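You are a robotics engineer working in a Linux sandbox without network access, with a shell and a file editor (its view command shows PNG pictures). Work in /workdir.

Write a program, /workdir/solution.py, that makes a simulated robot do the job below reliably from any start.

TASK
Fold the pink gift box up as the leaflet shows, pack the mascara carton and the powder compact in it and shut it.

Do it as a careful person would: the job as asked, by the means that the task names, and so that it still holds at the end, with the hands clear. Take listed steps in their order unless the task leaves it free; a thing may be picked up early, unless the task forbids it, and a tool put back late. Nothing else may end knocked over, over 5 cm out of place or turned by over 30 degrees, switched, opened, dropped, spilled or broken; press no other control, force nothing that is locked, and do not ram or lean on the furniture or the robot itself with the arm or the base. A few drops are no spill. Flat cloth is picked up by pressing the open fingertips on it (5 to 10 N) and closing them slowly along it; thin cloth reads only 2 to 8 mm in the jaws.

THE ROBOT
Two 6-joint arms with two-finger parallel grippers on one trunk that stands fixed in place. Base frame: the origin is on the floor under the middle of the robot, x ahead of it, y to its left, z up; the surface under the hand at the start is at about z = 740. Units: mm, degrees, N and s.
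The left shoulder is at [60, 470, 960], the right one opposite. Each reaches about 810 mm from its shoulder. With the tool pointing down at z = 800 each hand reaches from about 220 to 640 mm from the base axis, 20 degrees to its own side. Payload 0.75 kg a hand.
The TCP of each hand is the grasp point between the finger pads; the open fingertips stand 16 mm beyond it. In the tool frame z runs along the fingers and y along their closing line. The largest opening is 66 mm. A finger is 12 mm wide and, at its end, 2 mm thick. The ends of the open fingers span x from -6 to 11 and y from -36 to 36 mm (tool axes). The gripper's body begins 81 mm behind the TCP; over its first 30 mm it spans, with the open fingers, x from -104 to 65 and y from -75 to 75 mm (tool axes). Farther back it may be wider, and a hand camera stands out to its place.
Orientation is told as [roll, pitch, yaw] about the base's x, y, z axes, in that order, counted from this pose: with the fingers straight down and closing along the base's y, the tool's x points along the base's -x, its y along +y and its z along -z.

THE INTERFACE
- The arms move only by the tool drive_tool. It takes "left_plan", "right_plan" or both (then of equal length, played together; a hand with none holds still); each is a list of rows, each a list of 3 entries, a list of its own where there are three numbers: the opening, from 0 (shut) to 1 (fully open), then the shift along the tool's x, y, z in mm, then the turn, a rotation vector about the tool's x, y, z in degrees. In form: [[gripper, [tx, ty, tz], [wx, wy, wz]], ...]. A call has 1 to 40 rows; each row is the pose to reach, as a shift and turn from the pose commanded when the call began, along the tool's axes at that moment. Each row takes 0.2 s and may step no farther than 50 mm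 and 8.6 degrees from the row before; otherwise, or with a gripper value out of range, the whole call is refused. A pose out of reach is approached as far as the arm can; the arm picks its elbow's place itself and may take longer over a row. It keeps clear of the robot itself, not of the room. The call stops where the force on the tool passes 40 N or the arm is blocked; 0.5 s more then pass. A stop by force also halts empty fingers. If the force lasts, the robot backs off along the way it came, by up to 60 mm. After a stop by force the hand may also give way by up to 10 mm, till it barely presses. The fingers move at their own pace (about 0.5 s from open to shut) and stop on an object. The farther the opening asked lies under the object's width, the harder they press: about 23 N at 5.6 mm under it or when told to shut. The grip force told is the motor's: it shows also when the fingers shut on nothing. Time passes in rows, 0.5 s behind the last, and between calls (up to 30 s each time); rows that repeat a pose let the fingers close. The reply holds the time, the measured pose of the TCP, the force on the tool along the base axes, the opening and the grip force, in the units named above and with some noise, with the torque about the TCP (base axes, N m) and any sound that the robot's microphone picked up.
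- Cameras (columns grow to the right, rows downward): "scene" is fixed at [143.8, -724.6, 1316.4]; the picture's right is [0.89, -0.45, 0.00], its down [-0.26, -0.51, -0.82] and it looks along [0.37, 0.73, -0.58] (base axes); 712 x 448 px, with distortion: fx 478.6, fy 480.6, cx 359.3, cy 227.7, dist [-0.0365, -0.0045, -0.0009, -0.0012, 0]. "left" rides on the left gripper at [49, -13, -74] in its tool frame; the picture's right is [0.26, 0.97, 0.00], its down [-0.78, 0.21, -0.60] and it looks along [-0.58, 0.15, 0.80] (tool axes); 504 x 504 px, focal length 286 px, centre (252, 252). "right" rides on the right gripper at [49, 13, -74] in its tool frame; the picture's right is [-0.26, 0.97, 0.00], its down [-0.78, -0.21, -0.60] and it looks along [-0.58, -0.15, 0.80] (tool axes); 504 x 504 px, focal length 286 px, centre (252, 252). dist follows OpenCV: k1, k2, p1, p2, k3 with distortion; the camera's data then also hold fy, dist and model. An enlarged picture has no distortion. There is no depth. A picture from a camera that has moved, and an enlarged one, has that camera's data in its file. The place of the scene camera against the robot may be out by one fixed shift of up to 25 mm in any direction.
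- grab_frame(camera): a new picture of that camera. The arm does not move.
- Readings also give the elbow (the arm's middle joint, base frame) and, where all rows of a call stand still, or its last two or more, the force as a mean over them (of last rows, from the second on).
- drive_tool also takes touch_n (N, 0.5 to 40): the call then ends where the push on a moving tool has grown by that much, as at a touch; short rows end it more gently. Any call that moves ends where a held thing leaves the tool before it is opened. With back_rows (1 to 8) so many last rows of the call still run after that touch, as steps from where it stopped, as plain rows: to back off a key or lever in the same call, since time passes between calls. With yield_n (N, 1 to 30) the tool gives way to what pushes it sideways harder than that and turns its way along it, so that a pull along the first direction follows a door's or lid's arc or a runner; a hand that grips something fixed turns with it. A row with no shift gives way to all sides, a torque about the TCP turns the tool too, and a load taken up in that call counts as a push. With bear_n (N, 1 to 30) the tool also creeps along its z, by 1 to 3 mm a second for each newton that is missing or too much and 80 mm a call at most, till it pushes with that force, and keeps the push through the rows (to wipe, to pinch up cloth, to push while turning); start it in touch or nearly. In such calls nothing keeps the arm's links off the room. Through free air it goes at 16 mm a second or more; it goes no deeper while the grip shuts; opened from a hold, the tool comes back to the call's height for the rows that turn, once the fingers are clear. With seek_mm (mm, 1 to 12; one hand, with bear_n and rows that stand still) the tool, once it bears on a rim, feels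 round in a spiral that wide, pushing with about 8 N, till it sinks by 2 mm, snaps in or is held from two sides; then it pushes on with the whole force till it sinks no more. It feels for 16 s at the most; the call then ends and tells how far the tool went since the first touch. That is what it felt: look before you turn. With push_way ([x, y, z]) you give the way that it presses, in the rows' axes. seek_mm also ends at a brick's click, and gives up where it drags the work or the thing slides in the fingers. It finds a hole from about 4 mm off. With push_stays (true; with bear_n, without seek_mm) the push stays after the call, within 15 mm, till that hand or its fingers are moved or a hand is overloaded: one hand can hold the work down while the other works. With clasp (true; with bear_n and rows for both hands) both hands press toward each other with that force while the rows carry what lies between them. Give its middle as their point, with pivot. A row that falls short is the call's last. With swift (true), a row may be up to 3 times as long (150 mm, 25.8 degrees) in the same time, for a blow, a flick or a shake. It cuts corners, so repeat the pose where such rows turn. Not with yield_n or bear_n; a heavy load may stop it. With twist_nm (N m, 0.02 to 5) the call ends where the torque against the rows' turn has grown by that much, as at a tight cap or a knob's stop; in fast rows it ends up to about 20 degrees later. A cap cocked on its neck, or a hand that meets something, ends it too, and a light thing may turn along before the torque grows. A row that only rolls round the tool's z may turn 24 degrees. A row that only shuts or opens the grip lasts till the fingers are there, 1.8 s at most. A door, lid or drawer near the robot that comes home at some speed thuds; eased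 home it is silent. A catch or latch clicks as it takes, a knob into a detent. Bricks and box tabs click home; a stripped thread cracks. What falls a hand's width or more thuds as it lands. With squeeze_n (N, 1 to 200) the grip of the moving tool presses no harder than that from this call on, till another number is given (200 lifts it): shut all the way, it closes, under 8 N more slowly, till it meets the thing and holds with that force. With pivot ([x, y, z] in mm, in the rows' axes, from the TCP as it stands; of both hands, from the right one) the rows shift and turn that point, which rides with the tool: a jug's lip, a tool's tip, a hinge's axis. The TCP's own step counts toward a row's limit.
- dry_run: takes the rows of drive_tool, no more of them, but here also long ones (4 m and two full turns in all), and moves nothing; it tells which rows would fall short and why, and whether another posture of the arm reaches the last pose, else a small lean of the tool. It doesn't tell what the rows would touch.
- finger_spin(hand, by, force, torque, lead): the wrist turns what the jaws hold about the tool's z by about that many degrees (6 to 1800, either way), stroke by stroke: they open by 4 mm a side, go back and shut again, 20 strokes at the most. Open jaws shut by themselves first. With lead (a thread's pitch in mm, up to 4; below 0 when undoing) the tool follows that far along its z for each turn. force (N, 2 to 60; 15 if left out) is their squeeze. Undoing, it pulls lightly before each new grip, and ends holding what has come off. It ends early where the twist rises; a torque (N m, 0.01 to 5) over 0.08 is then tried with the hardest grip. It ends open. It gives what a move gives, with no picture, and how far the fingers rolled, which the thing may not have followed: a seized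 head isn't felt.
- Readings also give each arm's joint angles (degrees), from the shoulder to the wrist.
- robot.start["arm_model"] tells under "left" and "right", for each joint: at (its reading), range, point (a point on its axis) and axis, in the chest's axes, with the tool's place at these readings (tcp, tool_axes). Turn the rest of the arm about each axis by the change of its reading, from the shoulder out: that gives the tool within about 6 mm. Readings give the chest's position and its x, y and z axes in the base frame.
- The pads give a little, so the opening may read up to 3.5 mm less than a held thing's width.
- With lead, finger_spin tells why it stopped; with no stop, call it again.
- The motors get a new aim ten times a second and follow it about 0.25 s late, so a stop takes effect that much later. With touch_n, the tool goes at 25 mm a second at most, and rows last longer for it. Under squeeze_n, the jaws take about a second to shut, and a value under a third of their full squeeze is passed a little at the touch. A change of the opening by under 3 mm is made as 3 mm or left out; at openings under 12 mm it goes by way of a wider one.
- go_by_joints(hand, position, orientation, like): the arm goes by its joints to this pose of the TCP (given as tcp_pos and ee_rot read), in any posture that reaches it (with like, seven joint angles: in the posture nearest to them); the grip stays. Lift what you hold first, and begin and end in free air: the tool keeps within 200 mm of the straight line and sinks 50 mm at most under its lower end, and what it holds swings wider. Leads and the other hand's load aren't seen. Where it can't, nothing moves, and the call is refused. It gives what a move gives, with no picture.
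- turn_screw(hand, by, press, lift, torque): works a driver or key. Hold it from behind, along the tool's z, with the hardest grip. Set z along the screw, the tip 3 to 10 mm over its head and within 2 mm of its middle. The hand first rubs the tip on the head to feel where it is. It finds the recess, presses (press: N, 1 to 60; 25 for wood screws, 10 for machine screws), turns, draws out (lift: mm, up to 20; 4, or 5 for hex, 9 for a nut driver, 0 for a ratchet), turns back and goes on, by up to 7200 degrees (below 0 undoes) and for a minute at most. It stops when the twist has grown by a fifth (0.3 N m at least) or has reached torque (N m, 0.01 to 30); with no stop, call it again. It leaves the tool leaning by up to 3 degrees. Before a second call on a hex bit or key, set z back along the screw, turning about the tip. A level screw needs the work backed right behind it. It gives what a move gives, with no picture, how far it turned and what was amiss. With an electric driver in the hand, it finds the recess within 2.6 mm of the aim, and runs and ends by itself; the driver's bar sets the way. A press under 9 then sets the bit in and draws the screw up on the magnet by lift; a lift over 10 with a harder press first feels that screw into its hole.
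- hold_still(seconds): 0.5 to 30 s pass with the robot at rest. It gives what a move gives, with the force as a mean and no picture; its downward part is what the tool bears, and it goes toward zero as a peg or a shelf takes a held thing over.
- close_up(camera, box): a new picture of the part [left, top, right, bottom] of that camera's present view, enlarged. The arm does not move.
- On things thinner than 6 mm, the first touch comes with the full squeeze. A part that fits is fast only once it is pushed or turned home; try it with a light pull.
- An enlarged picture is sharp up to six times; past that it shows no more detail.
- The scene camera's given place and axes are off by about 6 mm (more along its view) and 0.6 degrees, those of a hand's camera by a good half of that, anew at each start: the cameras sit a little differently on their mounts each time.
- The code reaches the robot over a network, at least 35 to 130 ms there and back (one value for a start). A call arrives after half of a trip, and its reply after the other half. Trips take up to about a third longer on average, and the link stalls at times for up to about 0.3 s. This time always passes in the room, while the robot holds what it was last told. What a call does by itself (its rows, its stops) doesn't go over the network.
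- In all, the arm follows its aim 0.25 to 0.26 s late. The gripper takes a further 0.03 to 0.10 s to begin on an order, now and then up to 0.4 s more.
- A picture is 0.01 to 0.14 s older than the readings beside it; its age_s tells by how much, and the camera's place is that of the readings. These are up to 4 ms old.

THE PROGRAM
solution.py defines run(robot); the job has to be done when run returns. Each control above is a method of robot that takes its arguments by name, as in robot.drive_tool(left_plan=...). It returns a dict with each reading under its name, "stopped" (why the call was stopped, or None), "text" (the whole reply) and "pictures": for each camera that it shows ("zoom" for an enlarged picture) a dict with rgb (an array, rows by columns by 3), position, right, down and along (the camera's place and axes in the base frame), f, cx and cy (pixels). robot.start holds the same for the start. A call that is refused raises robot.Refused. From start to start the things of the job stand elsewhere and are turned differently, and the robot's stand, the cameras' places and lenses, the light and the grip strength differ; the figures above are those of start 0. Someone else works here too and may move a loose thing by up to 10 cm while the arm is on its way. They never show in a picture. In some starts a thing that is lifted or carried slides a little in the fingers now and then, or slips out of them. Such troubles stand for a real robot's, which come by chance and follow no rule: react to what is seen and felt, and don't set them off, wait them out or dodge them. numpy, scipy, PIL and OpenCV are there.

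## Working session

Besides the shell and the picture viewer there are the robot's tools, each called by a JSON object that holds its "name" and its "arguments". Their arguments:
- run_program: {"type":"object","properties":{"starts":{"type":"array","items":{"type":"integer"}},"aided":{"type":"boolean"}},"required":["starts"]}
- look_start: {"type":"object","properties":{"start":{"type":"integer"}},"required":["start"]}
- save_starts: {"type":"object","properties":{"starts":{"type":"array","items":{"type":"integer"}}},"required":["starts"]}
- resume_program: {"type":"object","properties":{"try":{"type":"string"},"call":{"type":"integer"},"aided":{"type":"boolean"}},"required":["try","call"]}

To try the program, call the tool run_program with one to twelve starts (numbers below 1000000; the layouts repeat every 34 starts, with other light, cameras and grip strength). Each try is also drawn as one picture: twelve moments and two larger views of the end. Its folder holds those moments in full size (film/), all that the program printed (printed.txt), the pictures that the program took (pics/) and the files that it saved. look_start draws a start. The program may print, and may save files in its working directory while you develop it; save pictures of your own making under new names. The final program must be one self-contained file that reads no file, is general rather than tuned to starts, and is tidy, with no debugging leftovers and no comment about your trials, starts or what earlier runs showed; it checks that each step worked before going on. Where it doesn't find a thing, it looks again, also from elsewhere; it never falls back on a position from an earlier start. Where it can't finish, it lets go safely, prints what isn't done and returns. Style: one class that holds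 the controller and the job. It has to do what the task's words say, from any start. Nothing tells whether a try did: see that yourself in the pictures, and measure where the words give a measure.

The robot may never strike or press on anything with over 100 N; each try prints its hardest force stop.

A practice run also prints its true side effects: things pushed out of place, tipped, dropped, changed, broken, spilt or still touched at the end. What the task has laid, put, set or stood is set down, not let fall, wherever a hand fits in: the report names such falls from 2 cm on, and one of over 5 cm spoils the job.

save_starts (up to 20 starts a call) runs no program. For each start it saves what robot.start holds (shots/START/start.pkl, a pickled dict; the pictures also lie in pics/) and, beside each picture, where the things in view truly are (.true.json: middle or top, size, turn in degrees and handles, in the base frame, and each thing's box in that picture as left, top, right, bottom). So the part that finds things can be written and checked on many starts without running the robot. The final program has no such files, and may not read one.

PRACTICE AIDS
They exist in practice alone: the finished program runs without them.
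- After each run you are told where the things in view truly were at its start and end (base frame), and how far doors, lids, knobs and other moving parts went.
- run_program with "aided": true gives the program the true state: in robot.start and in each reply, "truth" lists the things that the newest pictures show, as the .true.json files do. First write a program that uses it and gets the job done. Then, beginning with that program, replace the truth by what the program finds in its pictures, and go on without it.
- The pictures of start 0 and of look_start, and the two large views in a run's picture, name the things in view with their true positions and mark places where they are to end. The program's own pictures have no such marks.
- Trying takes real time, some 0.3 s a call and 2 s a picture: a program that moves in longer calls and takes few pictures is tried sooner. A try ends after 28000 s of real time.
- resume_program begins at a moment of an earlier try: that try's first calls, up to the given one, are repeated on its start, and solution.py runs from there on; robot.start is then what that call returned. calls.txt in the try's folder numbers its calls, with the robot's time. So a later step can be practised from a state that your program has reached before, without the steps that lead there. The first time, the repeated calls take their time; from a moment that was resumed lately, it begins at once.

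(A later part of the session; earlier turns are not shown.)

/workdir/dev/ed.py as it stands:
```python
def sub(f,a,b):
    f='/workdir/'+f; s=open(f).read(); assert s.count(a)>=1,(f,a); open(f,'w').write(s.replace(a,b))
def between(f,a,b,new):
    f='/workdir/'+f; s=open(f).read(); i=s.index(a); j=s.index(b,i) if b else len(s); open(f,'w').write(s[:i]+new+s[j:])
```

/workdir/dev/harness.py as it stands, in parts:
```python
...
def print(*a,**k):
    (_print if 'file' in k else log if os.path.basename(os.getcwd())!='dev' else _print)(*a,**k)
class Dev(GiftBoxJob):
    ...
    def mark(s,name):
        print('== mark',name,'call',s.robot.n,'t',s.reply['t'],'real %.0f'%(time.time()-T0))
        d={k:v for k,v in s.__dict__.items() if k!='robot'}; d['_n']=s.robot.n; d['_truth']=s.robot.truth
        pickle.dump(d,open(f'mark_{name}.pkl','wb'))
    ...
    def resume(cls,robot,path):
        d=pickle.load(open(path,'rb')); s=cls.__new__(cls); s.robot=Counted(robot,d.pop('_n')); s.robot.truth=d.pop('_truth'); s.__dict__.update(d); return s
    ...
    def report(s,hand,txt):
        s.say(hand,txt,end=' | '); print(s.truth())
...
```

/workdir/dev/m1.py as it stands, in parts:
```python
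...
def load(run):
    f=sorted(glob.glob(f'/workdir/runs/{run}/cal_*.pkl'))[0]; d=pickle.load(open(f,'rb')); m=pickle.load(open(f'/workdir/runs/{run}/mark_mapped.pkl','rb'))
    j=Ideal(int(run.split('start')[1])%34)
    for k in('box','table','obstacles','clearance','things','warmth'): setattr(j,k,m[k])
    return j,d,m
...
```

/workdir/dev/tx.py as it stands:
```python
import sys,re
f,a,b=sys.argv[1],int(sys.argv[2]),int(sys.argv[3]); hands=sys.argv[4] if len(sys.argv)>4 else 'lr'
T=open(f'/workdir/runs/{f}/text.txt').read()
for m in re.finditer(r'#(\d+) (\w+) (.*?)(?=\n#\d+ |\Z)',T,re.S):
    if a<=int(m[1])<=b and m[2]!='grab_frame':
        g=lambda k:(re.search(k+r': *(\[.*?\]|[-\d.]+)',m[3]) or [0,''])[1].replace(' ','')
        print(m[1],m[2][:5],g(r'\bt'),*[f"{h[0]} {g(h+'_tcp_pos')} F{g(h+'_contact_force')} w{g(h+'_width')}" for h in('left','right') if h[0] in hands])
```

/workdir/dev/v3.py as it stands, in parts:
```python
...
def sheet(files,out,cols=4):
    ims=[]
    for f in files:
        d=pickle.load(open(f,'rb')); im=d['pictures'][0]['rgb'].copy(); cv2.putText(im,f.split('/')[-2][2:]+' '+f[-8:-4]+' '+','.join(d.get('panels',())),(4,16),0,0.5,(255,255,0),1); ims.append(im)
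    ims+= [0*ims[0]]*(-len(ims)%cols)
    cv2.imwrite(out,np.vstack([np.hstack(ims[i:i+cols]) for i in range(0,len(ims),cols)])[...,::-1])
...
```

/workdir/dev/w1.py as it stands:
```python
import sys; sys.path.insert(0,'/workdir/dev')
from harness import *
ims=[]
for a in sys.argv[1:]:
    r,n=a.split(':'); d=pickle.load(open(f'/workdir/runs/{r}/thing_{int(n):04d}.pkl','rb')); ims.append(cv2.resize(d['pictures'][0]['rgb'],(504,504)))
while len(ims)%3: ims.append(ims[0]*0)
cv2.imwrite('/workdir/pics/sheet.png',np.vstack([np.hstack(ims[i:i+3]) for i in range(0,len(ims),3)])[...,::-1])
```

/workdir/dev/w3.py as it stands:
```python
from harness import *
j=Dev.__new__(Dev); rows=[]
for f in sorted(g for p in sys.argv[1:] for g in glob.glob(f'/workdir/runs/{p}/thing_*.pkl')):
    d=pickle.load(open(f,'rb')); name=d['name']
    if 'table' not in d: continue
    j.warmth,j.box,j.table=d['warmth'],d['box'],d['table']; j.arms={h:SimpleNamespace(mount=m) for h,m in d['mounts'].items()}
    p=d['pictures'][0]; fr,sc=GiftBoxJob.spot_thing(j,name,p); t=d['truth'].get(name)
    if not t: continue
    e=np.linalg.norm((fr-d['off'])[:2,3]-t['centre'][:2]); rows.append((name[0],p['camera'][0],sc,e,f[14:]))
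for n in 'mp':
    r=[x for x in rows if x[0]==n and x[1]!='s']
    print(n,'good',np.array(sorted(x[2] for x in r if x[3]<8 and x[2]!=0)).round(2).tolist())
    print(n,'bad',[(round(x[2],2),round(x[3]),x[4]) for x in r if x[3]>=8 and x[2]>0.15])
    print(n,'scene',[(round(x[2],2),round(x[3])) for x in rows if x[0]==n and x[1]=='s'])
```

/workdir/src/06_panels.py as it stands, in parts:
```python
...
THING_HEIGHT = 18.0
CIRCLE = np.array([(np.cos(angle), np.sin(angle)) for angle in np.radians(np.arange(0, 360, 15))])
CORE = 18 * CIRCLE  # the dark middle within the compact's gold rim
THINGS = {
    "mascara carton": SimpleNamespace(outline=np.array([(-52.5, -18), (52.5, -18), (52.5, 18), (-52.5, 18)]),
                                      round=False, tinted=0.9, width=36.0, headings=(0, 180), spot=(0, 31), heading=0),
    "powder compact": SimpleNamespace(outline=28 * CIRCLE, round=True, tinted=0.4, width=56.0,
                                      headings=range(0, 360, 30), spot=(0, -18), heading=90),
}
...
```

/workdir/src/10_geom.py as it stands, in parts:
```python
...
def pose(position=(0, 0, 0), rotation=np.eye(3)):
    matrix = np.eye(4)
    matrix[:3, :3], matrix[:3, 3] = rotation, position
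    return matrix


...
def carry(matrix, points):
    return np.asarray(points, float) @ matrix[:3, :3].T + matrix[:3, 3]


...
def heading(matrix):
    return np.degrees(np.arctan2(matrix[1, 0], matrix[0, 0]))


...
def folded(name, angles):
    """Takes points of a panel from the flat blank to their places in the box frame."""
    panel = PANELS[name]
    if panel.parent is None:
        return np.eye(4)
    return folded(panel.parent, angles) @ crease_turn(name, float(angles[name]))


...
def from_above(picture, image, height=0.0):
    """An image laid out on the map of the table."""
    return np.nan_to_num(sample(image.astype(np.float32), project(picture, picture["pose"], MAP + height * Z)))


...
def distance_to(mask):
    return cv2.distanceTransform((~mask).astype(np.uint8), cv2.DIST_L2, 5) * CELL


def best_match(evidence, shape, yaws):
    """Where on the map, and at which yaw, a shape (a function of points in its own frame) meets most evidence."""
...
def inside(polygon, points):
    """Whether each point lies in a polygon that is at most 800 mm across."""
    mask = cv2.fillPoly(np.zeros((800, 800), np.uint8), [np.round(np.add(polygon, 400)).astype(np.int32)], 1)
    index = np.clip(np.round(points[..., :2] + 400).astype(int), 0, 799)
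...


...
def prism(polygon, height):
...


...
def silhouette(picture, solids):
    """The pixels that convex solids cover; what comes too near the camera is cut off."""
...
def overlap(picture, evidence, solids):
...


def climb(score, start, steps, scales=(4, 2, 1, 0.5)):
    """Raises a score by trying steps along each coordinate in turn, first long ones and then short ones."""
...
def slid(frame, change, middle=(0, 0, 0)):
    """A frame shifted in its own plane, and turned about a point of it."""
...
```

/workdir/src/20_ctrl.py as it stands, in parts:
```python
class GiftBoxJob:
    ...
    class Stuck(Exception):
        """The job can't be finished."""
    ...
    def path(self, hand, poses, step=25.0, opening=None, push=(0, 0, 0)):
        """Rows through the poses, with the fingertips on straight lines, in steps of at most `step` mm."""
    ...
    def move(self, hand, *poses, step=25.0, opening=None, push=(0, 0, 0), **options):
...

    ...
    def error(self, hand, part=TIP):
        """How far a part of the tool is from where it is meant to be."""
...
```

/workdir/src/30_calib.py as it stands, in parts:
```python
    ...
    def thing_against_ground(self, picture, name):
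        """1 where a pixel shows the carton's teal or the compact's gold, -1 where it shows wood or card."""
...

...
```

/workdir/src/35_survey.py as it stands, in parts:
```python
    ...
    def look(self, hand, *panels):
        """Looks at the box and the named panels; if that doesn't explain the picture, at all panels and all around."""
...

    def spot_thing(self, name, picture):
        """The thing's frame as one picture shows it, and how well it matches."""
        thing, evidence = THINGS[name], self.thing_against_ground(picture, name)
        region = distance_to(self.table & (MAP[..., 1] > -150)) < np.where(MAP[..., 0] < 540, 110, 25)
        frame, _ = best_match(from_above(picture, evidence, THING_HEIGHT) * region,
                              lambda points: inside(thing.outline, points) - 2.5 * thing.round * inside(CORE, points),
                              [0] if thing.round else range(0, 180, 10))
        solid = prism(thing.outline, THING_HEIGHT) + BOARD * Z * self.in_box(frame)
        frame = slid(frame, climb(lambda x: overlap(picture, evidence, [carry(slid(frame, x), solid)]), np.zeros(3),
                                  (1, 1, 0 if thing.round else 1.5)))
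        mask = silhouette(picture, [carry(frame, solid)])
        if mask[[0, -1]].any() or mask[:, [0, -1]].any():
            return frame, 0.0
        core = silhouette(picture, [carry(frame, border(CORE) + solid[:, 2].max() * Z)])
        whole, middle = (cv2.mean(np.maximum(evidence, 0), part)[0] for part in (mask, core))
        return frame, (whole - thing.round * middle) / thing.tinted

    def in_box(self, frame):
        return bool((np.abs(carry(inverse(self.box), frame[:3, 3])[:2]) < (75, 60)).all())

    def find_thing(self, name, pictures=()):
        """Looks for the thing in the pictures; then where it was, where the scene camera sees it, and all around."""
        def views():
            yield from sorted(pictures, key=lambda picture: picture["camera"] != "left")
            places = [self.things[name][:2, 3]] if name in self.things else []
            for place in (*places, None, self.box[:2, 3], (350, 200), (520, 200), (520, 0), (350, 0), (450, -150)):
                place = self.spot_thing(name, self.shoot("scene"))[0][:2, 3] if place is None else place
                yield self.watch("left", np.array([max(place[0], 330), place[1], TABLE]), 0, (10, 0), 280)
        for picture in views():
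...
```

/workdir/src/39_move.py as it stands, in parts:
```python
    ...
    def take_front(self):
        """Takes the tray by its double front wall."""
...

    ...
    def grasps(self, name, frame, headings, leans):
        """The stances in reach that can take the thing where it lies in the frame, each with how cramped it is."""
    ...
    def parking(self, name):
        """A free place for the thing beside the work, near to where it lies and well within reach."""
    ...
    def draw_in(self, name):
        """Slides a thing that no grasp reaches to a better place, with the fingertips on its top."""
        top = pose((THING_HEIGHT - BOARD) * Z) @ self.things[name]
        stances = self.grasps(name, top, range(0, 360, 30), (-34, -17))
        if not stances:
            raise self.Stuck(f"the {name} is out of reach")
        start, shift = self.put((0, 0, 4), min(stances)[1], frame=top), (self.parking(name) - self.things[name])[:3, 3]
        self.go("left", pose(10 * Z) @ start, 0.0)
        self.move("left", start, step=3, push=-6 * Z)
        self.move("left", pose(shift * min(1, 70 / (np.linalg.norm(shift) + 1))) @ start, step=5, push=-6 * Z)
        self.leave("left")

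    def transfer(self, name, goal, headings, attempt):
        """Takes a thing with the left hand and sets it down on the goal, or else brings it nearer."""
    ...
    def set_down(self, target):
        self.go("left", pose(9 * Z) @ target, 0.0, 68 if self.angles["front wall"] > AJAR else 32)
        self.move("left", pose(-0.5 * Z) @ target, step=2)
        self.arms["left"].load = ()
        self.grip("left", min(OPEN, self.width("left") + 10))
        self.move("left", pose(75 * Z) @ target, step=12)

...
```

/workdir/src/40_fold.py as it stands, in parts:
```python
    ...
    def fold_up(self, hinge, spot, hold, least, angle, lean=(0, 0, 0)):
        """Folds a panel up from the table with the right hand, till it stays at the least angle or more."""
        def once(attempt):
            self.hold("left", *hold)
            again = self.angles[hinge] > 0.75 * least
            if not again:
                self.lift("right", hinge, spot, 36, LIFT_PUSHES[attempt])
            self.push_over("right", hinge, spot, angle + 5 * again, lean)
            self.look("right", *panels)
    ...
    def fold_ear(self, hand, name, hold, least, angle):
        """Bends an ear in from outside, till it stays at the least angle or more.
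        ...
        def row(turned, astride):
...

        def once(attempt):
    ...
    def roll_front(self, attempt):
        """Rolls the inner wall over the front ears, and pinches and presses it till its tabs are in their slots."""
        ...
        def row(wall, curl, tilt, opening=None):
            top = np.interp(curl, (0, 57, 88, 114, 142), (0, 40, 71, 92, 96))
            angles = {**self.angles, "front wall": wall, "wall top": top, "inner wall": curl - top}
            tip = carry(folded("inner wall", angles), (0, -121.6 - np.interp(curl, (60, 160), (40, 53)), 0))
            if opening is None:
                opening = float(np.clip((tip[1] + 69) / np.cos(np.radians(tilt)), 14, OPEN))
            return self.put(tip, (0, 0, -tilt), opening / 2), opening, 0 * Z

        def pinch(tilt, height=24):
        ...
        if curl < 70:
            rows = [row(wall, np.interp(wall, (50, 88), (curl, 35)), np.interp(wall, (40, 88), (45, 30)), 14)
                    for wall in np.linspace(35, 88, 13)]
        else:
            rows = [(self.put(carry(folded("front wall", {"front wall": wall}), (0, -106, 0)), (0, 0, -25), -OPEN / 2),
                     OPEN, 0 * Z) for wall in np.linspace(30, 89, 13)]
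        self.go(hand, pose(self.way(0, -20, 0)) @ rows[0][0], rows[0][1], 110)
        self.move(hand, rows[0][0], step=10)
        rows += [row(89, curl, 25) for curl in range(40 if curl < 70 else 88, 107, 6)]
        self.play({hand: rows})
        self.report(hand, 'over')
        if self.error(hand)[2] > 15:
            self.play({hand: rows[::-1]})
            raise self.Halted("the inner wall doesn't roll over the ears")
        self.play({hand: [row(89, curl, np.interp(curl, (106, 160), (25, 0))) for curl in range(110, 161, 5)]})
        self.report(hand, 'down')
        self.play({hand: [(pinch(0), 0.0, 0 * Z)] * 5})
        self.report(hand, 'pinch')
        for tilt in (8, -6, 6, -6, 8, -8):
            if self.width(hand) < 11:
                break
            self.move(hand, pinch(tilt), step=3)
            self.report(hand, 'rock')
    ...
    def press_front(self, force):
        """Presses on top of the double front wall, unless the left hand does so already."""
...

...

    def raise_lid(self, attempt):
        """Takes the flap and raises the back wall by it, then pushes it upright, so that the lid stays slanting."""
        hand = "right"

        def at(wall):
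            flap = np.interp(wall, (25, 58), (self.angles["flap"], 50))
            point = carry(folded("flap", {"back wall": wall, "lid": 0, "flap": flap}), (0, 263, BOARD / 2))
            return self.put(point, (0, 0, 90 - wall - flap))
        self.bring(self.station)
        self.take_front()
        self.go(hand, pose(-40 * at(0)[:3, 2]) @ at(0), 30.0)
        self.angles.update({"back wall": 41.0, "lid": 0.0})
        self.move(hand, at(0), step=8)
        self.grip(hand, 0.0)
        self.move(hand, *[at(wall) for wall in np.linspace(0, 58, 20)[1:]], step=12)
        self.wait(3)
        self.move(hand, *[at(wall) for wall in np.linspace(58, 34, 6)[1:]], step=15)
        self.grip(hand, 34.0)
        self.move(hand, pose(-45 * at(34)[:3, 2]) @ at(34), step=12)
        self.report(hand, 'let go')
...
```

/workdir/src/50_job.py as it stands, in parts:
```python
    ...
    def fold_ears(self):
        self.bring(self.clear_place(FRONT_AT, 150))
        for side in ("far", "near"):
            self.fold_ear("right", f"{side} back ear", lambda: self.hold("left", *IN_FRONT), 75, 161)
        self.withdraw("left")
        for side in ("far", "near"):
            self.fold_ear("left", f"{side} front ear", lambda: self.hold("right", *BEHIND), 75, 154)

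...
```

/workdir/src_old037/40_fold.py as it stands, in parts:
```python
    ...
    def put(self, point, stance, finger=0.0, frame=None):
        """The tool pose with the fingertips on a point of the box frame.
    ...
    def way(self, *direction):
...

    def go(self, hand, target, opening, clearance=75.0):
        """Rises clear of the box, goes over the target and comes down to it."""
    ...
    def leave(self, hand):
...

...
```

```bash
cd /workdir; cat > dev/w4.py <<'E'
import glob,pickle,sys
for r in sys.argv[1:]:
  out=[]
  for f in sorted(glob.glob(f'/workdir/runs/{r}/[sct]*_[0-9]*.pkl'),key=lambda f:int(f[-8:-4])):
    d=pickle.load(open(f,'rb')); t=d['truth']
    g=lambda k:round(t.get('pink gift box '+k,{}).get('now',-1))
    s=(g('left back ear'),g('right back ear'),g('left side'),g('right side'),g('back wall'))
    if g('wall top')>75 and (not out or out[-1][1]!=s): out.append((d['n'],s))
  print(r,*out)
E
python3 dev/w4.py 052_start7 052_start57 052_start61 052_start13 051_start8 050_start15; for s in 7 57 61; do grep -E "mark (fold_front|refo|wings|fold_lid|pack)|^near" runs/052_start$s/log.txt | cut -c1-60 | tr '\n' ';'; echo; done; sed -n '/mark fold_lid/,$p' runs/052_start13/log.txt | cut -c1-130 | head -34
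```

```text
052_start7 (326, (77, 77, 88, 89, 0)) (337, (77, 77, 89, 89, 0)) (575, (78, 78, 89, 89, 0))
052_start57 (406, (77, 76, 88, 88, 0)) (417, (77, 76, 89, 89, 0)) (605, (78, 77, 89, 89, 0))
052_start61 (376, (88, 88, 91, 91, 0)) (579, (89, 88, 91, 91, 40)) (604, (90, 90, 91, 91, 88))
052_start13 (351, (89, 89, 90, 91, 0)) (498, (84, 87, 91, 91, 0)) (545, (82, 87, 91, 91, 0)) (582, (72, 72, 89, 90, 0))
051_start8 (327, (87, 87, 90, 90, 0)) (341, (87, 87, 90, 90, -1)) (350, (87, 87, 90, 90, 0)) (589, (87, 87, 90, 90, 40)) (614, (90, 90, 90, 90, 88))
050_start15 (340, (87, 87, 89, 90, 0)) (363, (86, 87, 89, 90, 0)) (525, (86, 86, 89, 90, 0)) (552, (87, 87, 89, 90, 40)) (577, (90, 90, 90, 90, 88))
near powder compact 1.08 [-2.  -0.5] 0 (90, -22, 0);== mark fold_front call 333 t 635.3 real 691;== mark refolded call 346 t 658.4 real 710;== mark wings call 395 t 760.4 real 817;== mark fold_lid_flaps call 422 t 820.8 real 883;near mascara carton 0.87 [-0.5  0.5] 0.0 (0, 0, 0);near powder compact 0.0 [43.5 44. ] 0 (90, -12, 0);near powder compact 0.0 [44.  43.5] 0 (90, -12, 0);near powder compact 0.0 [ 184.  -280.5] 0 (90, -12, 0);near powder compact 0.0 [44.  39.5] 0 (90, -12, 0);near powder compact 1.01 [-0.5  0. ] 0 (120, -22, 0);near powder compact 1.02 [0.5 0. ] 0 (120, -22, 0);near powder compact 1.04 [0. 0.] 0 (120, -22, 0);== mark pack_both call 535 t 1026.3 real 1031;
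near powder compact 1.14 [-1.5 -1. ] 0 (120, 0, 0);== mark fold_front call 413 t 804.2 real 862;== mark refolded call 426 t 828.4 real 881;== mark wings call 477 t 936.2 real 1006;== mark fold_lid_flaps call 506 t 1000.8 real 1082;near mascara carton 0.91 [-0.5  0.5] 0.0 (0, 0, 0);near powder compact 1.11 [-1. -1.] 0 (150, 0, 0);== mark pack_both call 565 t 1109.3 real 1165;
near powder compact 1.09 [-0.5 -0.5] 0 (150, -22, 0);== mark fold_front call 386 t 743.3 real 820;== mark refolded call 399 t 767.3 real 838;== mark wings call 447 t 870.4 real 955;== mark fold_lid_flaps call 476 t 933.5 real 1024;near mascara carton 0.98 [0.5 0.5] -0.75 (0, 0, 0);near powder compact 1.1 [-1.   0.5] 0 (180, -12, 0);== mark pack_both call 527 t 1014.8 real 1085;
== mark fold_lid_flaps call 450 t 857.7 real 920
453 mascara l score 0.94 [564.  88.] d [-0.6  0.8] 0 z 749.0 tilt 0
461 mascara l score 0.97 [639. 122.] d [-1.8  1.3] 0 z 749.0 tilt 0
463 mascara l score 0.96 [639. 123.] d [-2.2  2.3] 0 z 749.0 tilt 0
471 mascara l score 0.94 [599. 151.] d [-1.2  1.9] 0 z 749.0 tilt 0
473 mascara l score 0.95 [599. 149.] d [-0.8  0.3] 0 z 749.0 tilt 0
481 mascara l score 1.01 [543. 185.] d [-1.   1.5] 0 z 749.0 tilt 0
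483 mascara l score 0.95 [542. 185.] d [-2.   1.5] 0 z 749.0 tilt 0
486 mascara l score 0.98 [542. 184.] d [-2.  1.] 0 z 749.0 tilt 0
near mascara carton 0.98 [-0.5 -0. ] 0.0 (0, -12, 0)
498 mascara l score 1.04 [392.  58.] d [ 6.9 -3.1] 12 z 793.0 tilt 40
500 powder  l score 1.08 [444. 213.] d [-1.1  1.9] 66 z 749.0 tilt 0
503 powder  l score 0.00 [488. 264.] d [42.9 52.9] 66 z 749.0 tilt 0
near powder compact 0.0 [44. 51.] 0 (90, -12, 0)
505 powder  l score 1.13 [444. 213.] d [-1.6  1.9] 66 z 749.0 tilt 0
507 powder  l score 1.08 [444. 214.] d [-0.6  2.4] 66 z 749.0 tilt 0
510 powder  l score 0.00 [488. 260.] d [42.9 48.9] 66 z 749.0 tilt 0
near powder compact 0.0 [43.5 46.5] 0 (90, -12, 0)
512 powder  l score 1.14 [443. 213.] d [-2.1  1.9] 66 z 749.0 tilt 0
514 powder  l score 1.11 [443. 213.] d [-2.1  1.9] 66 z 749.0 tilt 0
517 powder  l score 0.00 [488. 260.] d [42.9 48.9] 66 z 749.0 tilt 0
near powder compact 0.0 [45. 47.] 0 (90, -12, 0)
519 powder  l score 1.12 [443. 213.] d [-2.1  1.9] 66 z 749.0 tilt 0
521 powder  l score 1.09 [444. 213.] d [-1.6  1.9] 66 z 749.0 tilt 0
524 powder  l score 0.00 [488. 264.] d [42.9 52.9] 66 z 749.0 tilt 0
near powder compact 0.0 [44.5 51. ] 0 (90, -12, 0)
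526 powder  l score 1.14 [444. 213.] d [-1.6  1.9] 66 z 749.0 tilt 0
528 powder  l score 1.13 [443. 213.] d [-2.1  1.9] 66 z 749.0 tilt 0
531 powder  l score 1.00 [444. 213.] d [-1.6  1.9] 66 z 749.0 tilt 0
near powder compact 1.0 [0.5 0. ] 0 (120, -22, 0)
STOP 532 stopped in row 9 (left hand): the force on the tool passed its limit at 55 N (the readings are from after the stop); the 
the powder compact isn't packed: stopped in row 9 (left hand): the force on the tool passed its limit at 55 N (the readings are fr
545 see r   | fbe=82 fs=91 nbe=87 box 353,111,184 d=-0,0,0.6 
548 powder  l score 1.13 [444. 213.] d [-1.6  1.9] 66 z 749.0 tilt 0
```

```bash
cd /workdir; grep -E "(fs|ns)=1[0-9][0-9]|see r (fs|ns)" runs/052_start{7,13,26}/log.txt | cut -c10-120; python3 dev/tx.py 052_start7 556 562 r | cut -c1-220
```

```text
start7/log.txt:118 r over tip -11,49,28 err -1,-1,2 F -10,-4,13 w 66 | fbe=-36 ffe=-36 fs=150 box 358,-85,177 d
start7/log.txt:125 see r fs~93 ffe~-41 fbe~-39  | fbe=-40 ffe=-40 fs=93 box 357,-85,176 d=-1,-1,-0.5 
start7/log.txt:181 r over tip 11,50,28 err 1,0,2 F 3,-9,16 w 66 | nbe=-48 nfe=-48 ns=152 box 404,-78,179 d=-2,-
start7/log.txt:188 see r ns~93 nfe~-38 nbe~-36  | nbe=-38 nfe=-38 ns=93 box 404,-78,179 d=-1,-1,-0.2 
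start13/log.txt:157 r over tip -9,49,29 err 0,-1,3 F -7,-6,15 w 66 | fbe=-41 ffe=-41 fs=151 box 394,-81,179 d=3
start13/log.txt:164 see r fs~93 ffe~-40 fbe~-41  | fs=93 box 394,-81,179 d=-0,-1,-0.2 
start13/log.txt:216 r over tip 10,49,26 err 0,-1,1 F 1,-11,14 w 66 | nbe=-58 nfe=-58 ns=155 box 399,-81,181 d=-
start13/log.txt:223 see r ns~93 nfe~-38 nbe~-36  | nbe=-38 nfe=-38 ns=93 box 399,-82,181 d=-0,0,0.4 
start26/log.txt:155 r over tip -10,49,28 err -1,-1,2 F -15,-9,13 w 66 | fbe=-37 ffe=-37 fs=150 box 386,-84,177 
start26/log.txt:162 see r fs~94 ffe~-38 fbe~-40  | fbe=-39 ffe=-39 fs=93 box 386,-84,177 d=0,0,0.3 
start26/log.txt:202 r over tip 9,49,29 err 0,-1,3 F 3,-8,17 w 66 | nbe=-38 nfe=-38 ns=150 box 397,-79,179 d=-1,
start26/log.txt:209 see r ns~92 nfe~-37 nbe~-36  | nbe=-37 nfe=-37 ns=93 box 397,-79,179 d=0,0,-0.4 
556 drive 1063.8 r [395.2,-263.0,774.4] F[-5.1,-1.9,3.0] w29.7
557 drive 1065.2 r [396.1,-262.1,774.0] F[-0.9,-2.8,1.8] w1.8
558 drive 1069.5 r [389.6,-152.1,922.9] F[-7.1,-8.3,-4.1] w1.8
559 hold_ 1073.1 r [389.9,-151.7,923.3] F[-5.2,-8.9,-4.3] w1.8
560 drive 1075.7 r [391.4,-210.0,877.6] F[6.1,6.9,-1.6] w1.8
561 drive 1077.0 r [390.9,-210.6,876.8] F[5.6,6.2,-0.9] w33.7
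562 drive 1078.4 r [390.7,-206.2,921.6] F[0.1,-0.7,-4.2] w33.7
```

```bash
cd /workdir; python3 dev/tx.py 052_start13 486 497 l | cut -c1-200; python3 dev/tx.py 052_start13 529 533 l | cut -c1-200; ls runs/052_start13/pics | awk -F_ '$1>=484 && $1<=533' | tr '\n' ' '; cd dev; python3 w1.py 052_start13:453 052_start13:461 052_start13:486 052_start13:498 052_start13:531 052_start13:563
```

```text
487 drive 949.1 l [543.5,168.4,763.3] F[-1.5,1.6,2.3] w59.9
488 drive 952.0 l [542.7,169.8,760.1] F[-0.8,0.1,2.9] w35.4
489 drive 953.2 l [542.7,169.8,760.1] F[-0.3,0.2,2.6] w35.4
490 drive 954.8 l [542.5,169.5,830.8] F[2.5,-1.3,-3.7] w35.4
491 drive 959.0 l [392.2,56.2,827.6] F[8.7,-10.3,-3.3] w35.4
492 drive 960.9 l [391.3,54.4,774.1] F[1.9,-2.5,6.6] w32.7
493 drive 962.5 l [392.7,54.5,767.5] F[-2.0,2.3,8.3] w32.7
494 drive 963.9 l [390.7,56.9,759.7] F[-3.1,3.6,2.6] w42.7
495 drive 965.8 l [392.5,56.5,838.6] F[0.4,-0.4,-4.6] w42.7
496 drive 967.2 l [393.1,55.9,841.4] F[6.6,-6.7,-1.9] w65.6
497 drive 969.0 l [352.7,80.0,937.4] F[5.7,-6.6,0.4] w65.6
529 drive 1020.0 l [446.7,212.4,847.4] F[-7.9,7.0,0.2] w65.6
530 drive 1020.8 l [446.4,212.8,835.8] F[0.9,-1.2,3.2] w65.6
532 drive 1023.1 l [455.2,196.7,807.6] F[3.0,-1.9,-0.8] w65.6
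533 drive 1024.3 l [455.0,196.6,807.6] F[4.2,-2.4,0.4] w65.6
484_scene.json 484_scene.png 487_left.json 487_left.png 495_left.json 495_left.png 497_left.json 497_left.png 506_left.json 506_left.png 508_left.json 508_left.png 516_left.json 516_left.png 518_left.json 518_left.png 521_left.json 521_left.png 
```

View /workdir/pics/sheet.png

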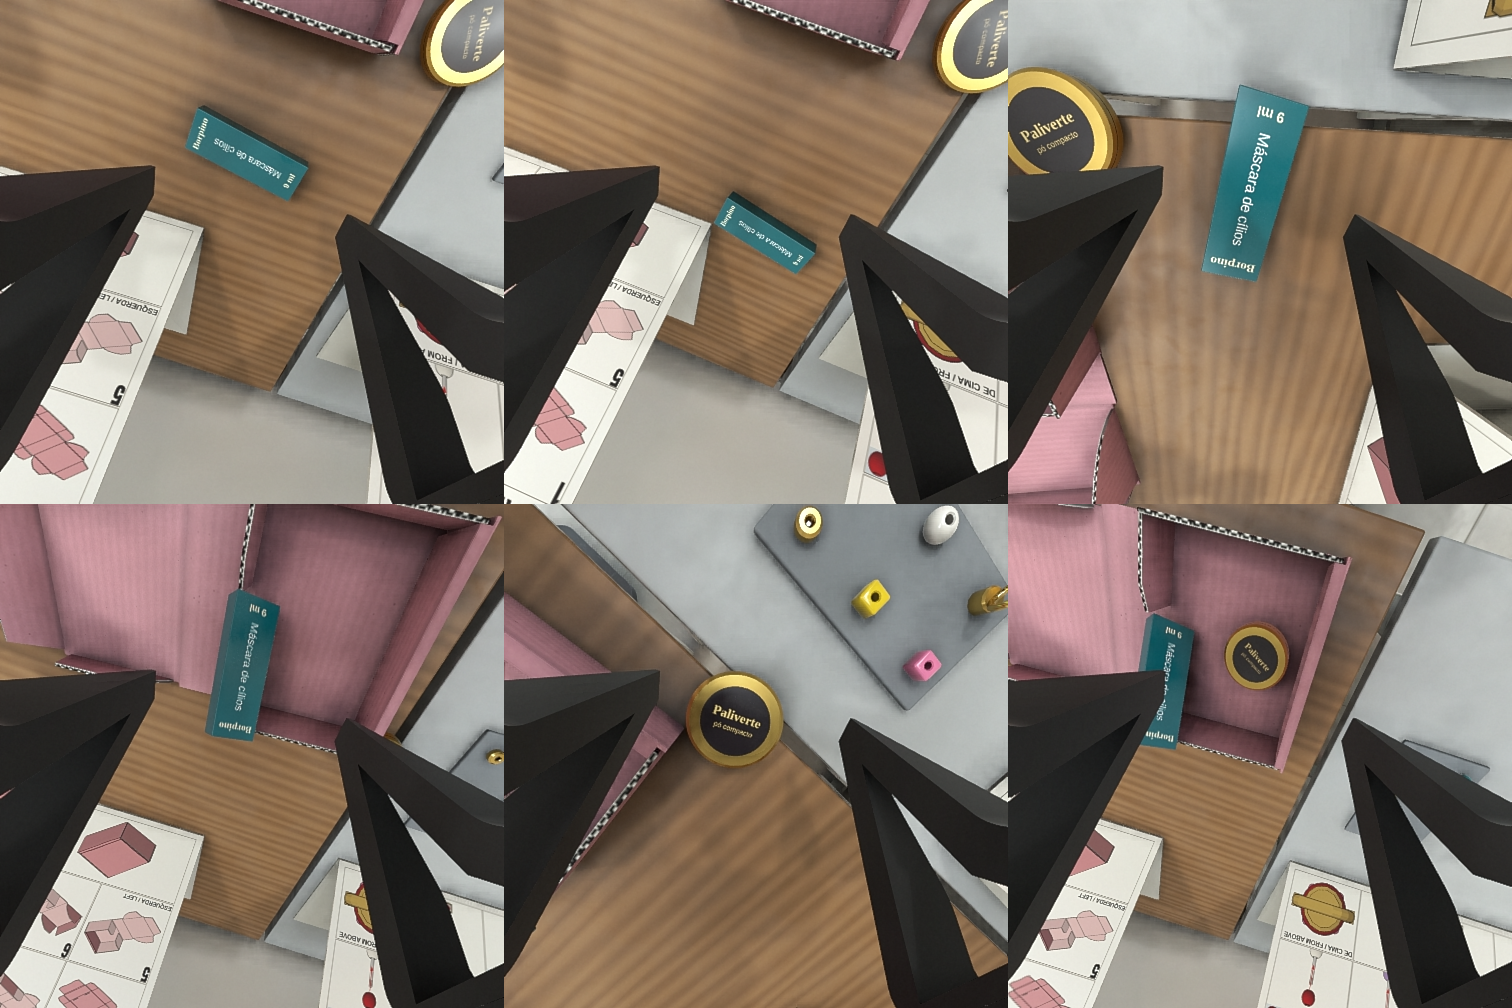

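```bash
cd /workdir/dev; cat > w5.py <<'E'
from harness import *
for n in sys.argv[2:]:
    d=pickle.load(open(f'/workdir/runs/{sys.argv[1]}/thing_{int(n):04d}.pkl','rb')); t=d['truth']
    print(n,'belief',d['box'][:2,3]-d['off'][:2,3],'%.1f'%heading(d['box']),*[(k[:6],t[k]['centre'],t[k]['yaw'],t[k].get('tilt'),t[k]['n']) for k in('pink gift box','mascara carton','powder compact')])
E
python3 w5.py 052_start13 453 461 471 481 486 498 500; python3 tx.py 052_start13 453 460 l | cut -c1-200; grep "^#49[0-3] " ../runs/052_start13/text.txt | cut -c1-250
```

```text
453 belief [387.3  92.4] 179.6 ('pink g', [387.0, 94.0, 742.0], 180.0, 0, 453) ('mascar', [567.0, 86.0, 749.0], 170.0, 0, 453) ('powder', [447.0, 210.0, 749.0], 24.0, 0, 453)
461 belief [387.3  92.4] 179.6 ('pink g', [387.0, 94.0, 742.0], 180.0, 0, 461) ('mascar', [643.0, 120.0, 749.0], 167.0, 0, 461) ('powder', [447.0, 210.0, 749.0], 24.0, 0, 461)
471 belief [387.3  92.4] 179.6 ('pink g', [350.0, 112.0, 742.0], -176.0, 0, 471) ('mascar', [602.0, 148.0, 749.0], 170.0, 0, 471) ('powder', [447.0, 210.0, 749.0], 24.0, 0, 471)
481 belief [387.3  92.4] 179.6 ('pink g', [350.0, 112.0, 742.0], -176.0, 0, 481) ('mascar', [546.0, 182.0, 749.0], 168.0, 0, 481) ('powder', [447.0, 210.0, 749.0], 24.0, 0, 481)
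486 belief [387.3  92.4] 179.6 ('pink g', [350.0, 112.0, 742.0], -176.0, 0, 486) ('mascar', [546.0, 182.0, 749.0], 168.0, 0, 486) ('powder', [447.0, 210.0, 749.0], 24.0, 0, 486)
498 belief [387.3  92.4] 179.6 ('pink g', [351.0, 112.0, 742.0], -176.0, 0, 498) ('mascar', [387.0, 60.0, 793.0], -99.0, 40, 498) ('powder', [447.0, 210.0, 749.0], 24.0, 0, 498)
500 belief [387.3  92.4] 179.6 ('pink g', [351.0, 112.0, 742.0], -176.0, 0, 500) ('mascar', [387.0, 60.0, 793.0], -99.0, 40, 500) ('powder', [447.0, 210.0, 749.0], 24.0, 0, 500)
454 drive 871.6 l [562.3,89.6,829.0] F[-6.1,5.0,1.3] w0.0
455 drive 872.9 l [562.3,89.5,782.4] F[-0.1,0.2,2.1] w0.0
456 drive 874.3 l [558.1,93.7,760.9] F[1.4,-0.5,2.5] w0.0
457 drive 877.7 l [521.1,151.3,763.2] F[9.6,-5.4,-3.6] w0.0
458 drive 878.9 l [526.6,149.4,784.4] F[0.2,0.0,-4.9] w0.0
459 drive 880.3 l [526.0,149.3,831.5] F[-0.3,-0.6,-3.4] w0.0
460 drive 885.7 l [522.9,124.0,930.5] F[0.7,0.0,-3.7] w65.9
#490 drive_tool t: 954.8
#491 drive_tool t: 959.0
#492 drive_tool t: 960.9
#493 drive_tool t: 962.5
```

```bash
cd /workdir; cat > /tmp/e.py <<'E'
import sys; sys.path.insert(0,'/workdir/dev')
from ed import *
sub('src/35_survey.py','''        frame, _ = best_match(from_above(picture, evidence, THING_HEIGHT) * region,''','''        frame, _ = best_match(from_above(picture, np.maximum(evidence, 0), THING_HEIGHT) * region,''')
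sub('src/35_survey.py','max(place[0], 330)','max(place[0], 300)')
sub('src/35_survey.py','(350, 200), (520, 200), (520, 0), (350, 0), (450, -150)','(320, 200), (520, 200), (520, 0), (320, 0), (450, -150)')
sub('src/39_move.py','''        stances = self.grasps(name, top, range(0, 360, 30), (-34, -17))
        if not stances:
            raise self.Stuck(f"the {name} is out of reach")
        start, shift = self.put((0, 0, 4), min(stances)[1], frame=top), (self.parking(name) - self.things[name])[:3, 3]
        self.go("left", pose(10 * Z) @ start, 0.0)
        self.move("left", start, step=3, push=-6 * Z)
        self.move("left", pose(shift * min(1, 70 / (np.linalg.norm(shift) + 1))) @ start, step=5, push=-6 * Z)
        self.leave("left")
''','''        shift = (self.parking(name) - self.things[name])[:3, 3]
        shift *= min(1, 70 / (np.linalg.norm(shift) + 1))
        firsts, lasts = (self.grasps(name, frame, range(0, 360, 30), (-34, -17)) for frame in (top, pose(shift) @ top))
        stances = [(cost + more, first) for cost, first in firsts for more, last in lasts if first == last]
        if not stances:
            raise self.Stuck(f"the {name} is out of reach")
        start = self.put((0, 0, 4), min(stances)[1], frame=top)
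        self.go("left", pose(10 * Z) @ start, 0.0)
        if self.recheck(name):
            self.move("left", start, step=3, push=-6 * Z)
            self.move("left", pose(shift) @ start, step=5, push=-6 * Z)
            self.leave("left")
''')
sub('src/39_move.py','''        start = self.put((0, 0, 4), min(stances)[1], frame=top)
        self.go("left", pose(10 * Z) @ start, 0.0)
        if self.recheck(name):
            self.move("left", start, step=3, push=-6 * Z)
            self.move("left", pose(shift) @ start, step=5, push=-6 * Z)
            self.leave("left")
''','''        start = self.put((0, 0, 4), min(stances)[1], frame=top)
        self.go("left", pose(10 * Z) @ start, 0.0)
        self.move("left", start, step=3, push=-6 * Z)
        if self.error("left")[2] > -7:
            self.move("left", pose(shift) @ start, step=5, push=-6 * Z)
        self.leave("left")
''')
sub('src/39_move.py','''        self.go("left", pose(9 * Z) @ target, 0.0, 68 if self.angles["front wall"] > AJAR else 32)''','''        self.go("left", pose(9 * Z) @ target, 0.0, 68 if self.angles["front wall"] > AJAR else 32, self.in_box(target))''')
sub('src/39_move.py','''        def once(attempt):
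            self.find_thing(name)
            self.transfer(name, self.box @''','''        def once(attempt):
            self.look("left")
            self.find_thing(name)
            self.transfer(name, self.box @''')
sub('src/50_job.py','''        for side in ("far", "near"):
            self.fold_ear("right", f"{side} back ear", lambda: self.press_front(18), 75, 154)
        self.mark('refolded')
''','')
sub('src/40_fold.py','''        self.take_front()
        self.go(hand, pose(-40''','''        self.take_front()
        self.square_ears()
        self.go(hand, pose(-40''')
sub('src/40_fold.py','''    def raise_lid(self''','''    def square_ears(self):
        """Nudges both back ears in with the open fingers, so that they don't hold the back wall down."""
        behind, beyond = (self.put((0, along, 24), (-90, -28, 0)) for along in (100, 60))
        self.go("right", behind, OPEN)
        self.move("right", beyond, beyond, step=4)
        self.report("right", 'ears')
        self.move("right", behind, step=8)

    def raise_lid(self''')
sub('src/40_fold.py','''            tip = carry(folded("inner wall", angles), (0, -121.6 - np.interp(curl, (60, 160), (40, 53)), 0))
            if opening is None:
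                opening = float(np.clip((tip[1] + 69) / np.cos(np.radians(tilt)), 14, OPEN))
            return self.put(tip, (0, 0, -tilt), opening / 2), opening, 0 * Z
''','''            lever, fold = np.interp(curl, (35, 65, 106, 130, 160), (40, 22, 20, 46, 53)), folded("inner wall", angles)
            tip, force = carry(fold, (0, -121.6 - lever, 0)), np.interp(curl, (45, 75, 106, 125), (0, 8, 12, 0))
            if opening is None:
                opening = float(np.clip((tip[1] + 69) / np.cos(np.radians(tilt)), 14, OPEN))
            return self.put(tip, (0, 0, -tilt), opening / 2), opening, force * self.way(*fold[:3, 2])
''')
sub('src/40_fold.py','''        rows += [row(89, curl, 25) for curl in range(40 if curl < 70 else 88, 107, 6)]''','''        rows += [row(89, curl, 25) for curl in range(40 if curl < 70 else 85, 107, 3)]''')
sub('src/40_fold.py','''for curl in range(110, 161, 5)]''','''for curl in range(109, 161, 3)]''')
E
python3 /tmp/e.py; cd dev; sed -i 's/rows.append((name\[0\],p\[.camera.\]\[0\],sc,e,f\[14:\]))/px=project(p,p["pose"],np.add(t["centre"],d["off"][:3,3])[None])[0]; vis=(abs(px-252)<205).all() and j.unhidden(p)[int(px[1]),int(px[0])]>0; rows.append((name[0],p["camera"][0],sc,e,f[14:],vis,px.round()))/' w3.py; cat >> w3.py <<'E'
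    print(n,'missed',[(round(x[2],2),round(x[3]),x[4],x[6]) for x in r if x[5] and x[2]<0.55])
E
sed -i "s/print(n,'good'.*/print(n,'good',len([x for x in r if x[3]<8 and x[2]>0.55]))/" w3.py; python3 w3.py '05*' '049*' | cut -c1-1500; python3 p5.py 038_start22 9 2>&1 | tail -22
```

```text
m good 97
m bad [(0.62, 18, '052_start13/thing_0582.pkl')]
m scene [(0.49, 16), (0.94, 15)]
m missed [(0.0, 1, '049_start26/thing_0475.pkl', array([268., 139.])), (0.0, 2, '049_start26/thing_0481.pkl', array([269., 138.])), (0.0, 2, '049_start26/thing_0487.pkl', array([272., 121.])), (0.0, 1, '049_start26/thing_0493.pkl', array([273., 121.])), (0.0, 2, '050_start12/thing_0570.pkl', array([245., 145.])), (0.41, 2, '050_start26/thing_0456.pkl', array([242., 156.])), (0.41, 2, '050_start26/thing_0459.pkl', array([233., 148.])), (0.5, 2, '050_start26/thing_0461.pkl', array([232., 331.])), (0.0, 1, '051_start8/thing_0437.pkl', array([302.,  94.]))]
p good 203
p bad [(1.06, 30, '050_start12/thing_0036.pkl'), (1.32, 19, '050_start26/thing_0132.pkl'), (0.43, 12, '052_start39/thing_0422.pkl'), (0.31, 8, '052_start39/thing_0428.pkl'), (0.31, 11, '052_start61/thing_0514.pkl'), (0.24, 12, '052_start61/thing_0523.pkl'), (0.53, 12, '052_start61/thing_0527.pkl')]
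p scene [(1.17, 16), (1.12, 16), (1.14, 16), (1.21, 16), (-0.43, 278), (1.17, 15), (0.34, 14), (1.03, 17), (-0.0, 249), (-0.0, 249), (0.69, 19), (0.7, 19)]
p missed [(0.54, 6, '051_start8/thing_0520.pkl', array([245., 175.])), (0.31, 11, '052_start61/thing_0514.pkl', array([ 87., 133.])), (0.24, 12, '052_start61/thing_0523.pkl', array([ 86., 134.])), (0.53, 12, '052_start61/thing_0527.pkl', array([152., 161.]))]
down hands=28[-33.  18. 107.]
slid hands=30[-33.  16. 104.]
== rolled 1717 
== fold_front 1812 
lifted hands=18[-33. 164. 102.]
over hands=19[-33. 164. 102.]
see far wing hands=26[-33. 164. 102.]
lifted hands=17[ 69. 130.  92.] platform=39r[ 95 209   3][ 58.  32. 107.  -7.  39. 153.]
over hands=17[ 75. 130.  92.] platform=35r[ 94 209  24][ 60.  28. 109. -14.  39. 161.]
see near wing jstep=-1r hands=30[  7. 161. 108.]
== wings 2280 
lifted hands=23[-33. 161. 108.]
over hands=22[ -6. 164. 102.]
see flap hands=22[ -6. 164. 102.]
== fold_lid_flaps 2515 
near mascara carton 1 [0. 0.] 0.0 (0, 0, 0)
near powder compact 1 [0. 0.] 0 (60, 0, 0)
== pack_both 2718 
== raised 3063 
== shut 3298 
DONE 0.0 {}
14.067325353622437 {'mascara carton': array([388.,  57.]), 'powder compact': array([388., 106.])}
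```

```bash
cd /workdir/dev; cat > w6.py <<'E'
from harness import *
j=Dev.__new__(Dev); A=[];B=[]
for a in sys.argv[1:]:
    r,n=a.split(':'); d=pickle.load(open(f'/workdir/runs/{r}/thing_{int(n):04d}.pkl','rb')); p=d['pictures'][0]
    j.warmth,j.box,j.table=d['warmth'],d['box'],d['table']; j.arms={h:SimpleNamespace(mount=m) for h,m in d['mounts'].items()}
    e=j.thing_against_ground(p,d['name']); A.append(p['rgb'][:330]); B.append(np.repeat((127+127*e).astype(np.uint8)[:330,:,None],3,2)); print(d['warmth'])
cv2.imwrite('/workdir/pics/sheet.png',np.vstack([np.hstack(A),np.hstack(B)])[...,::-1])
E
python3 w6.py 052_start61:514 052_start61:527 050_start26:456
```

```text
{'scene': 0.35, 'left': 0.3098487854003906, 'right': 0.2942161560058594}
{'scene': 0.35, 'left': 0.3098487854003906, 'right': 0.2942161560058594}
{'scene': 0.35, 'left': 0.3169405460357666, 'right': 0.27804994583129883}
```

View /workdir/pics/sheet.png

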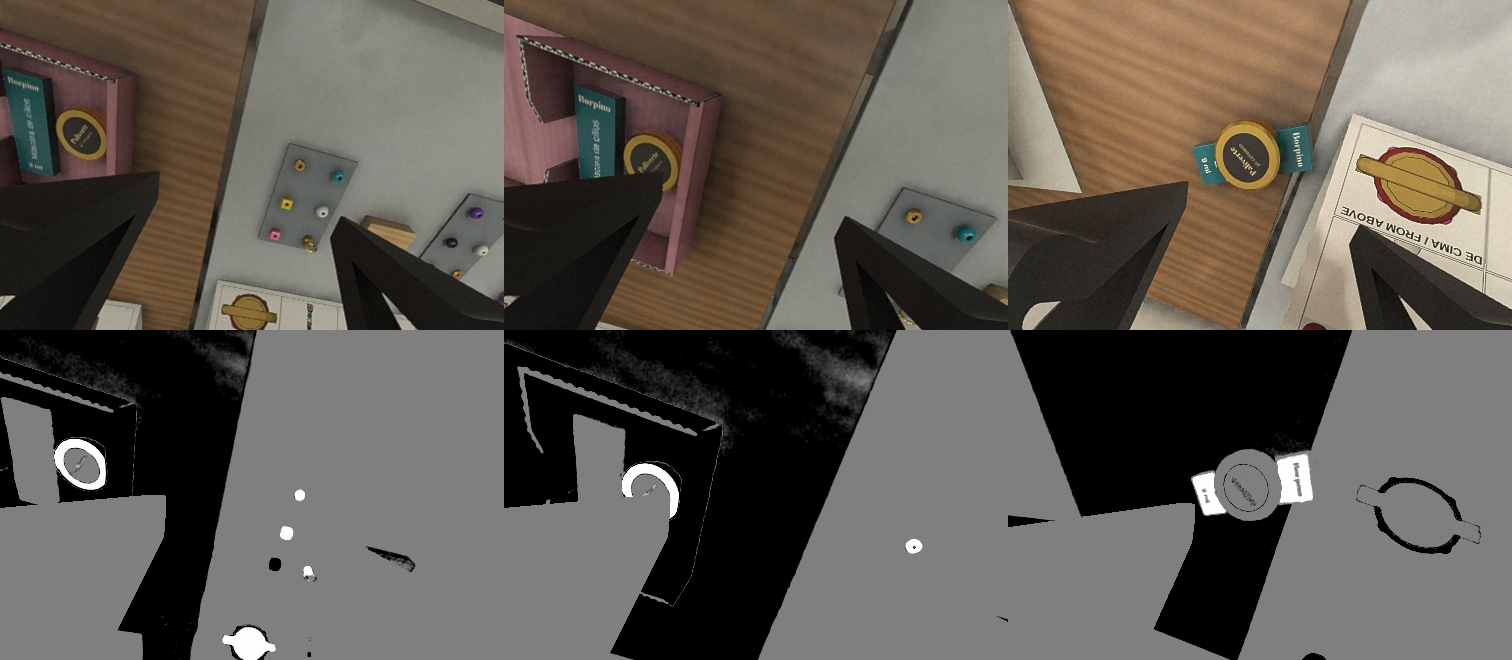

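```bash
cd /workdir; cat > /tmp/e.py <<'E'
import sys; sys.path.insert(0,'/workdir/dev')
from ed import *
between('src/35_survey.py','    def spot_thing','    def in_box','''    def spot_thing(self, name, picture):
        """The thing's frame as one picture shows it, and how well it matches."""
        thing, evidence = THINGS[name], self.thing_against_ground(picture, name)
        tinted = np.maximum(evidence, 0)
        region = distance_to(self.table & (MAP[..., 1] > -150)) < np.where(MAP[..., 0] < 540, 110, 25)
        frame, _ = best_match(from_above(picture, tinted, THING_HEIGHT) * region,
                              lambda points: inside(thing.outline, points) - 2.0 * thing.round * inside(CORE, points),
                              [0] if thing.round else range(0, 180, 10))
        floor = pose(BOARD * Z * self.in_box(frame))
        solid = carry(floor, prism(thing.outline, THING_HEIGHT)[thing.round * len(thing.outline):])
        core = carry(floor, prism(CORE, THING_HEIGHT)[len(CORE):])

        def match(place, image, against=2):
            return (overlap(picture, image, [carry(place, solid)])
                    - against * thing.round * overlap(picture, image, [carry(place, core)]))
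        frame = slid(frame, climb(lambda x: match(slid(frame, x), evidence), np.zeros(3), (1, 1, 1.5 * (not thing.round))))
        mask = silhouette(picture, [carry(frame, solid)])
        cut_off = mask[[0, -1]].any() or mask[:, [0, -1]].any()
        return frame, 0.0 if cut_off else match(frame, tinted) / (match(frame, np.ones_like(tinted), 1) + 1)

''')
sub('src/06_panels.py',', tinted=0.9','')
sub('src/06_panels.py',', tinted=0.4','')
sub('src/06_panels.py','CORE = 18 *','CORE = 19 *')
E
python3 /tmp/e.py; cd dev; cat >> w3.py <<'E'
    g=np.array([x[2:4] for x in r if x[3]<8 and x[2]>0.3]); print(n,'score pct',np.percentile(g[:,0],(1,5,50,95)).round(2).tolist(),'err pct',np.percentile(g[:,1],(50,90,99)))
E
python3 w3.py '05*' '049*' | cut -c1-700
```

```text
m good 97
m bad [(0.56, 18, '052_start13/thing_0582.pkl')]
m scene [(0.44, 16), (0.85, 15)]
m missed [(0.0, 1, '049_start26/thing_0475.pkl', array([268., 139.])), (0.0, 2, '049_start26/thing_0481.pkl', array([269., 138.])), (0.0, 2, '049_start26/thing_0487.pkl', array([272., 121.])), (0.0, 1, '049_start26/thing_0493.pkl', array([273., 121.])), (0.0, 2, '050_start12/thing_0570.pkl', array([245., 145.])), (0.37, 2, '050_start26/thing_0456.pkl', array([242., 156.])), (0.37, 2, '050_start26/thing_0459.pkl', array([233., 148.])), (0.45, 2, '050_start26/thing_0461.pkl', array([232., 331.])), (0.0, 1, '051_start8/thing_0437.pkl', array([302.,  94.]))]
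m score pct [0.37, 0.76, 0.84, 0.91] err pct [2.2 4.8 7.4]
p good 202
p bad [(0.81, 31, '050_start12/thing_0036.pkl'), (0.77, 22, '050_start26/thing_0132.pkl'), (0.16, 185, '051_start13/thing_0031.pkl')]
p scene [(0.51, 16), (0.47, 16), (0.5, 16), (0.51, 16), (0.17, 269), (0.84, 12), (0.73, 7), (0.72, 13), (0.12, 253), (0.12, 254), (0.57, 19), (0.56, 19)]
p missed [(0.49, 1, '049_start31/thing_0031.pkl', array([405., 239.])), (0.39, 1, '050_start7/thing_0031.pkl', array([326., 327.]))]
p score pct [0.39, 0.63, 0.84, 0.91] err pct [1.8 3.3 5.2]
```

```bash
cd /workdir; cat >> dev/harness.py <<'E'
def at_mark(robot,*runs):
    for f in sorted(g for r in runs for g in glob.glob(f'/workdir/runs/{r}/mark_*.pkl')):
        r=pickle.load(open(f,'rb'))['reply']
        if abs(r['t']-robot.start['t'])<0.3 and np.abs(np.subtract(r['left_tcp_pos'],robot.start['left_tcp_pos'])).max()<1:
            print('resumed',f); return Dev.resume(robot,f)
E
cat > solution.py <<'E'
import sys; sys.path.insert(0,'/workdir/dev')
from harness import *
def run(robot):
    j=at_mark(robot,'051_start13','051_start26','052_start20','052_start26')
    try: j.roll_front(0)
    except j.Halted as e: print(e)
E
```

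```text
(no output)
```

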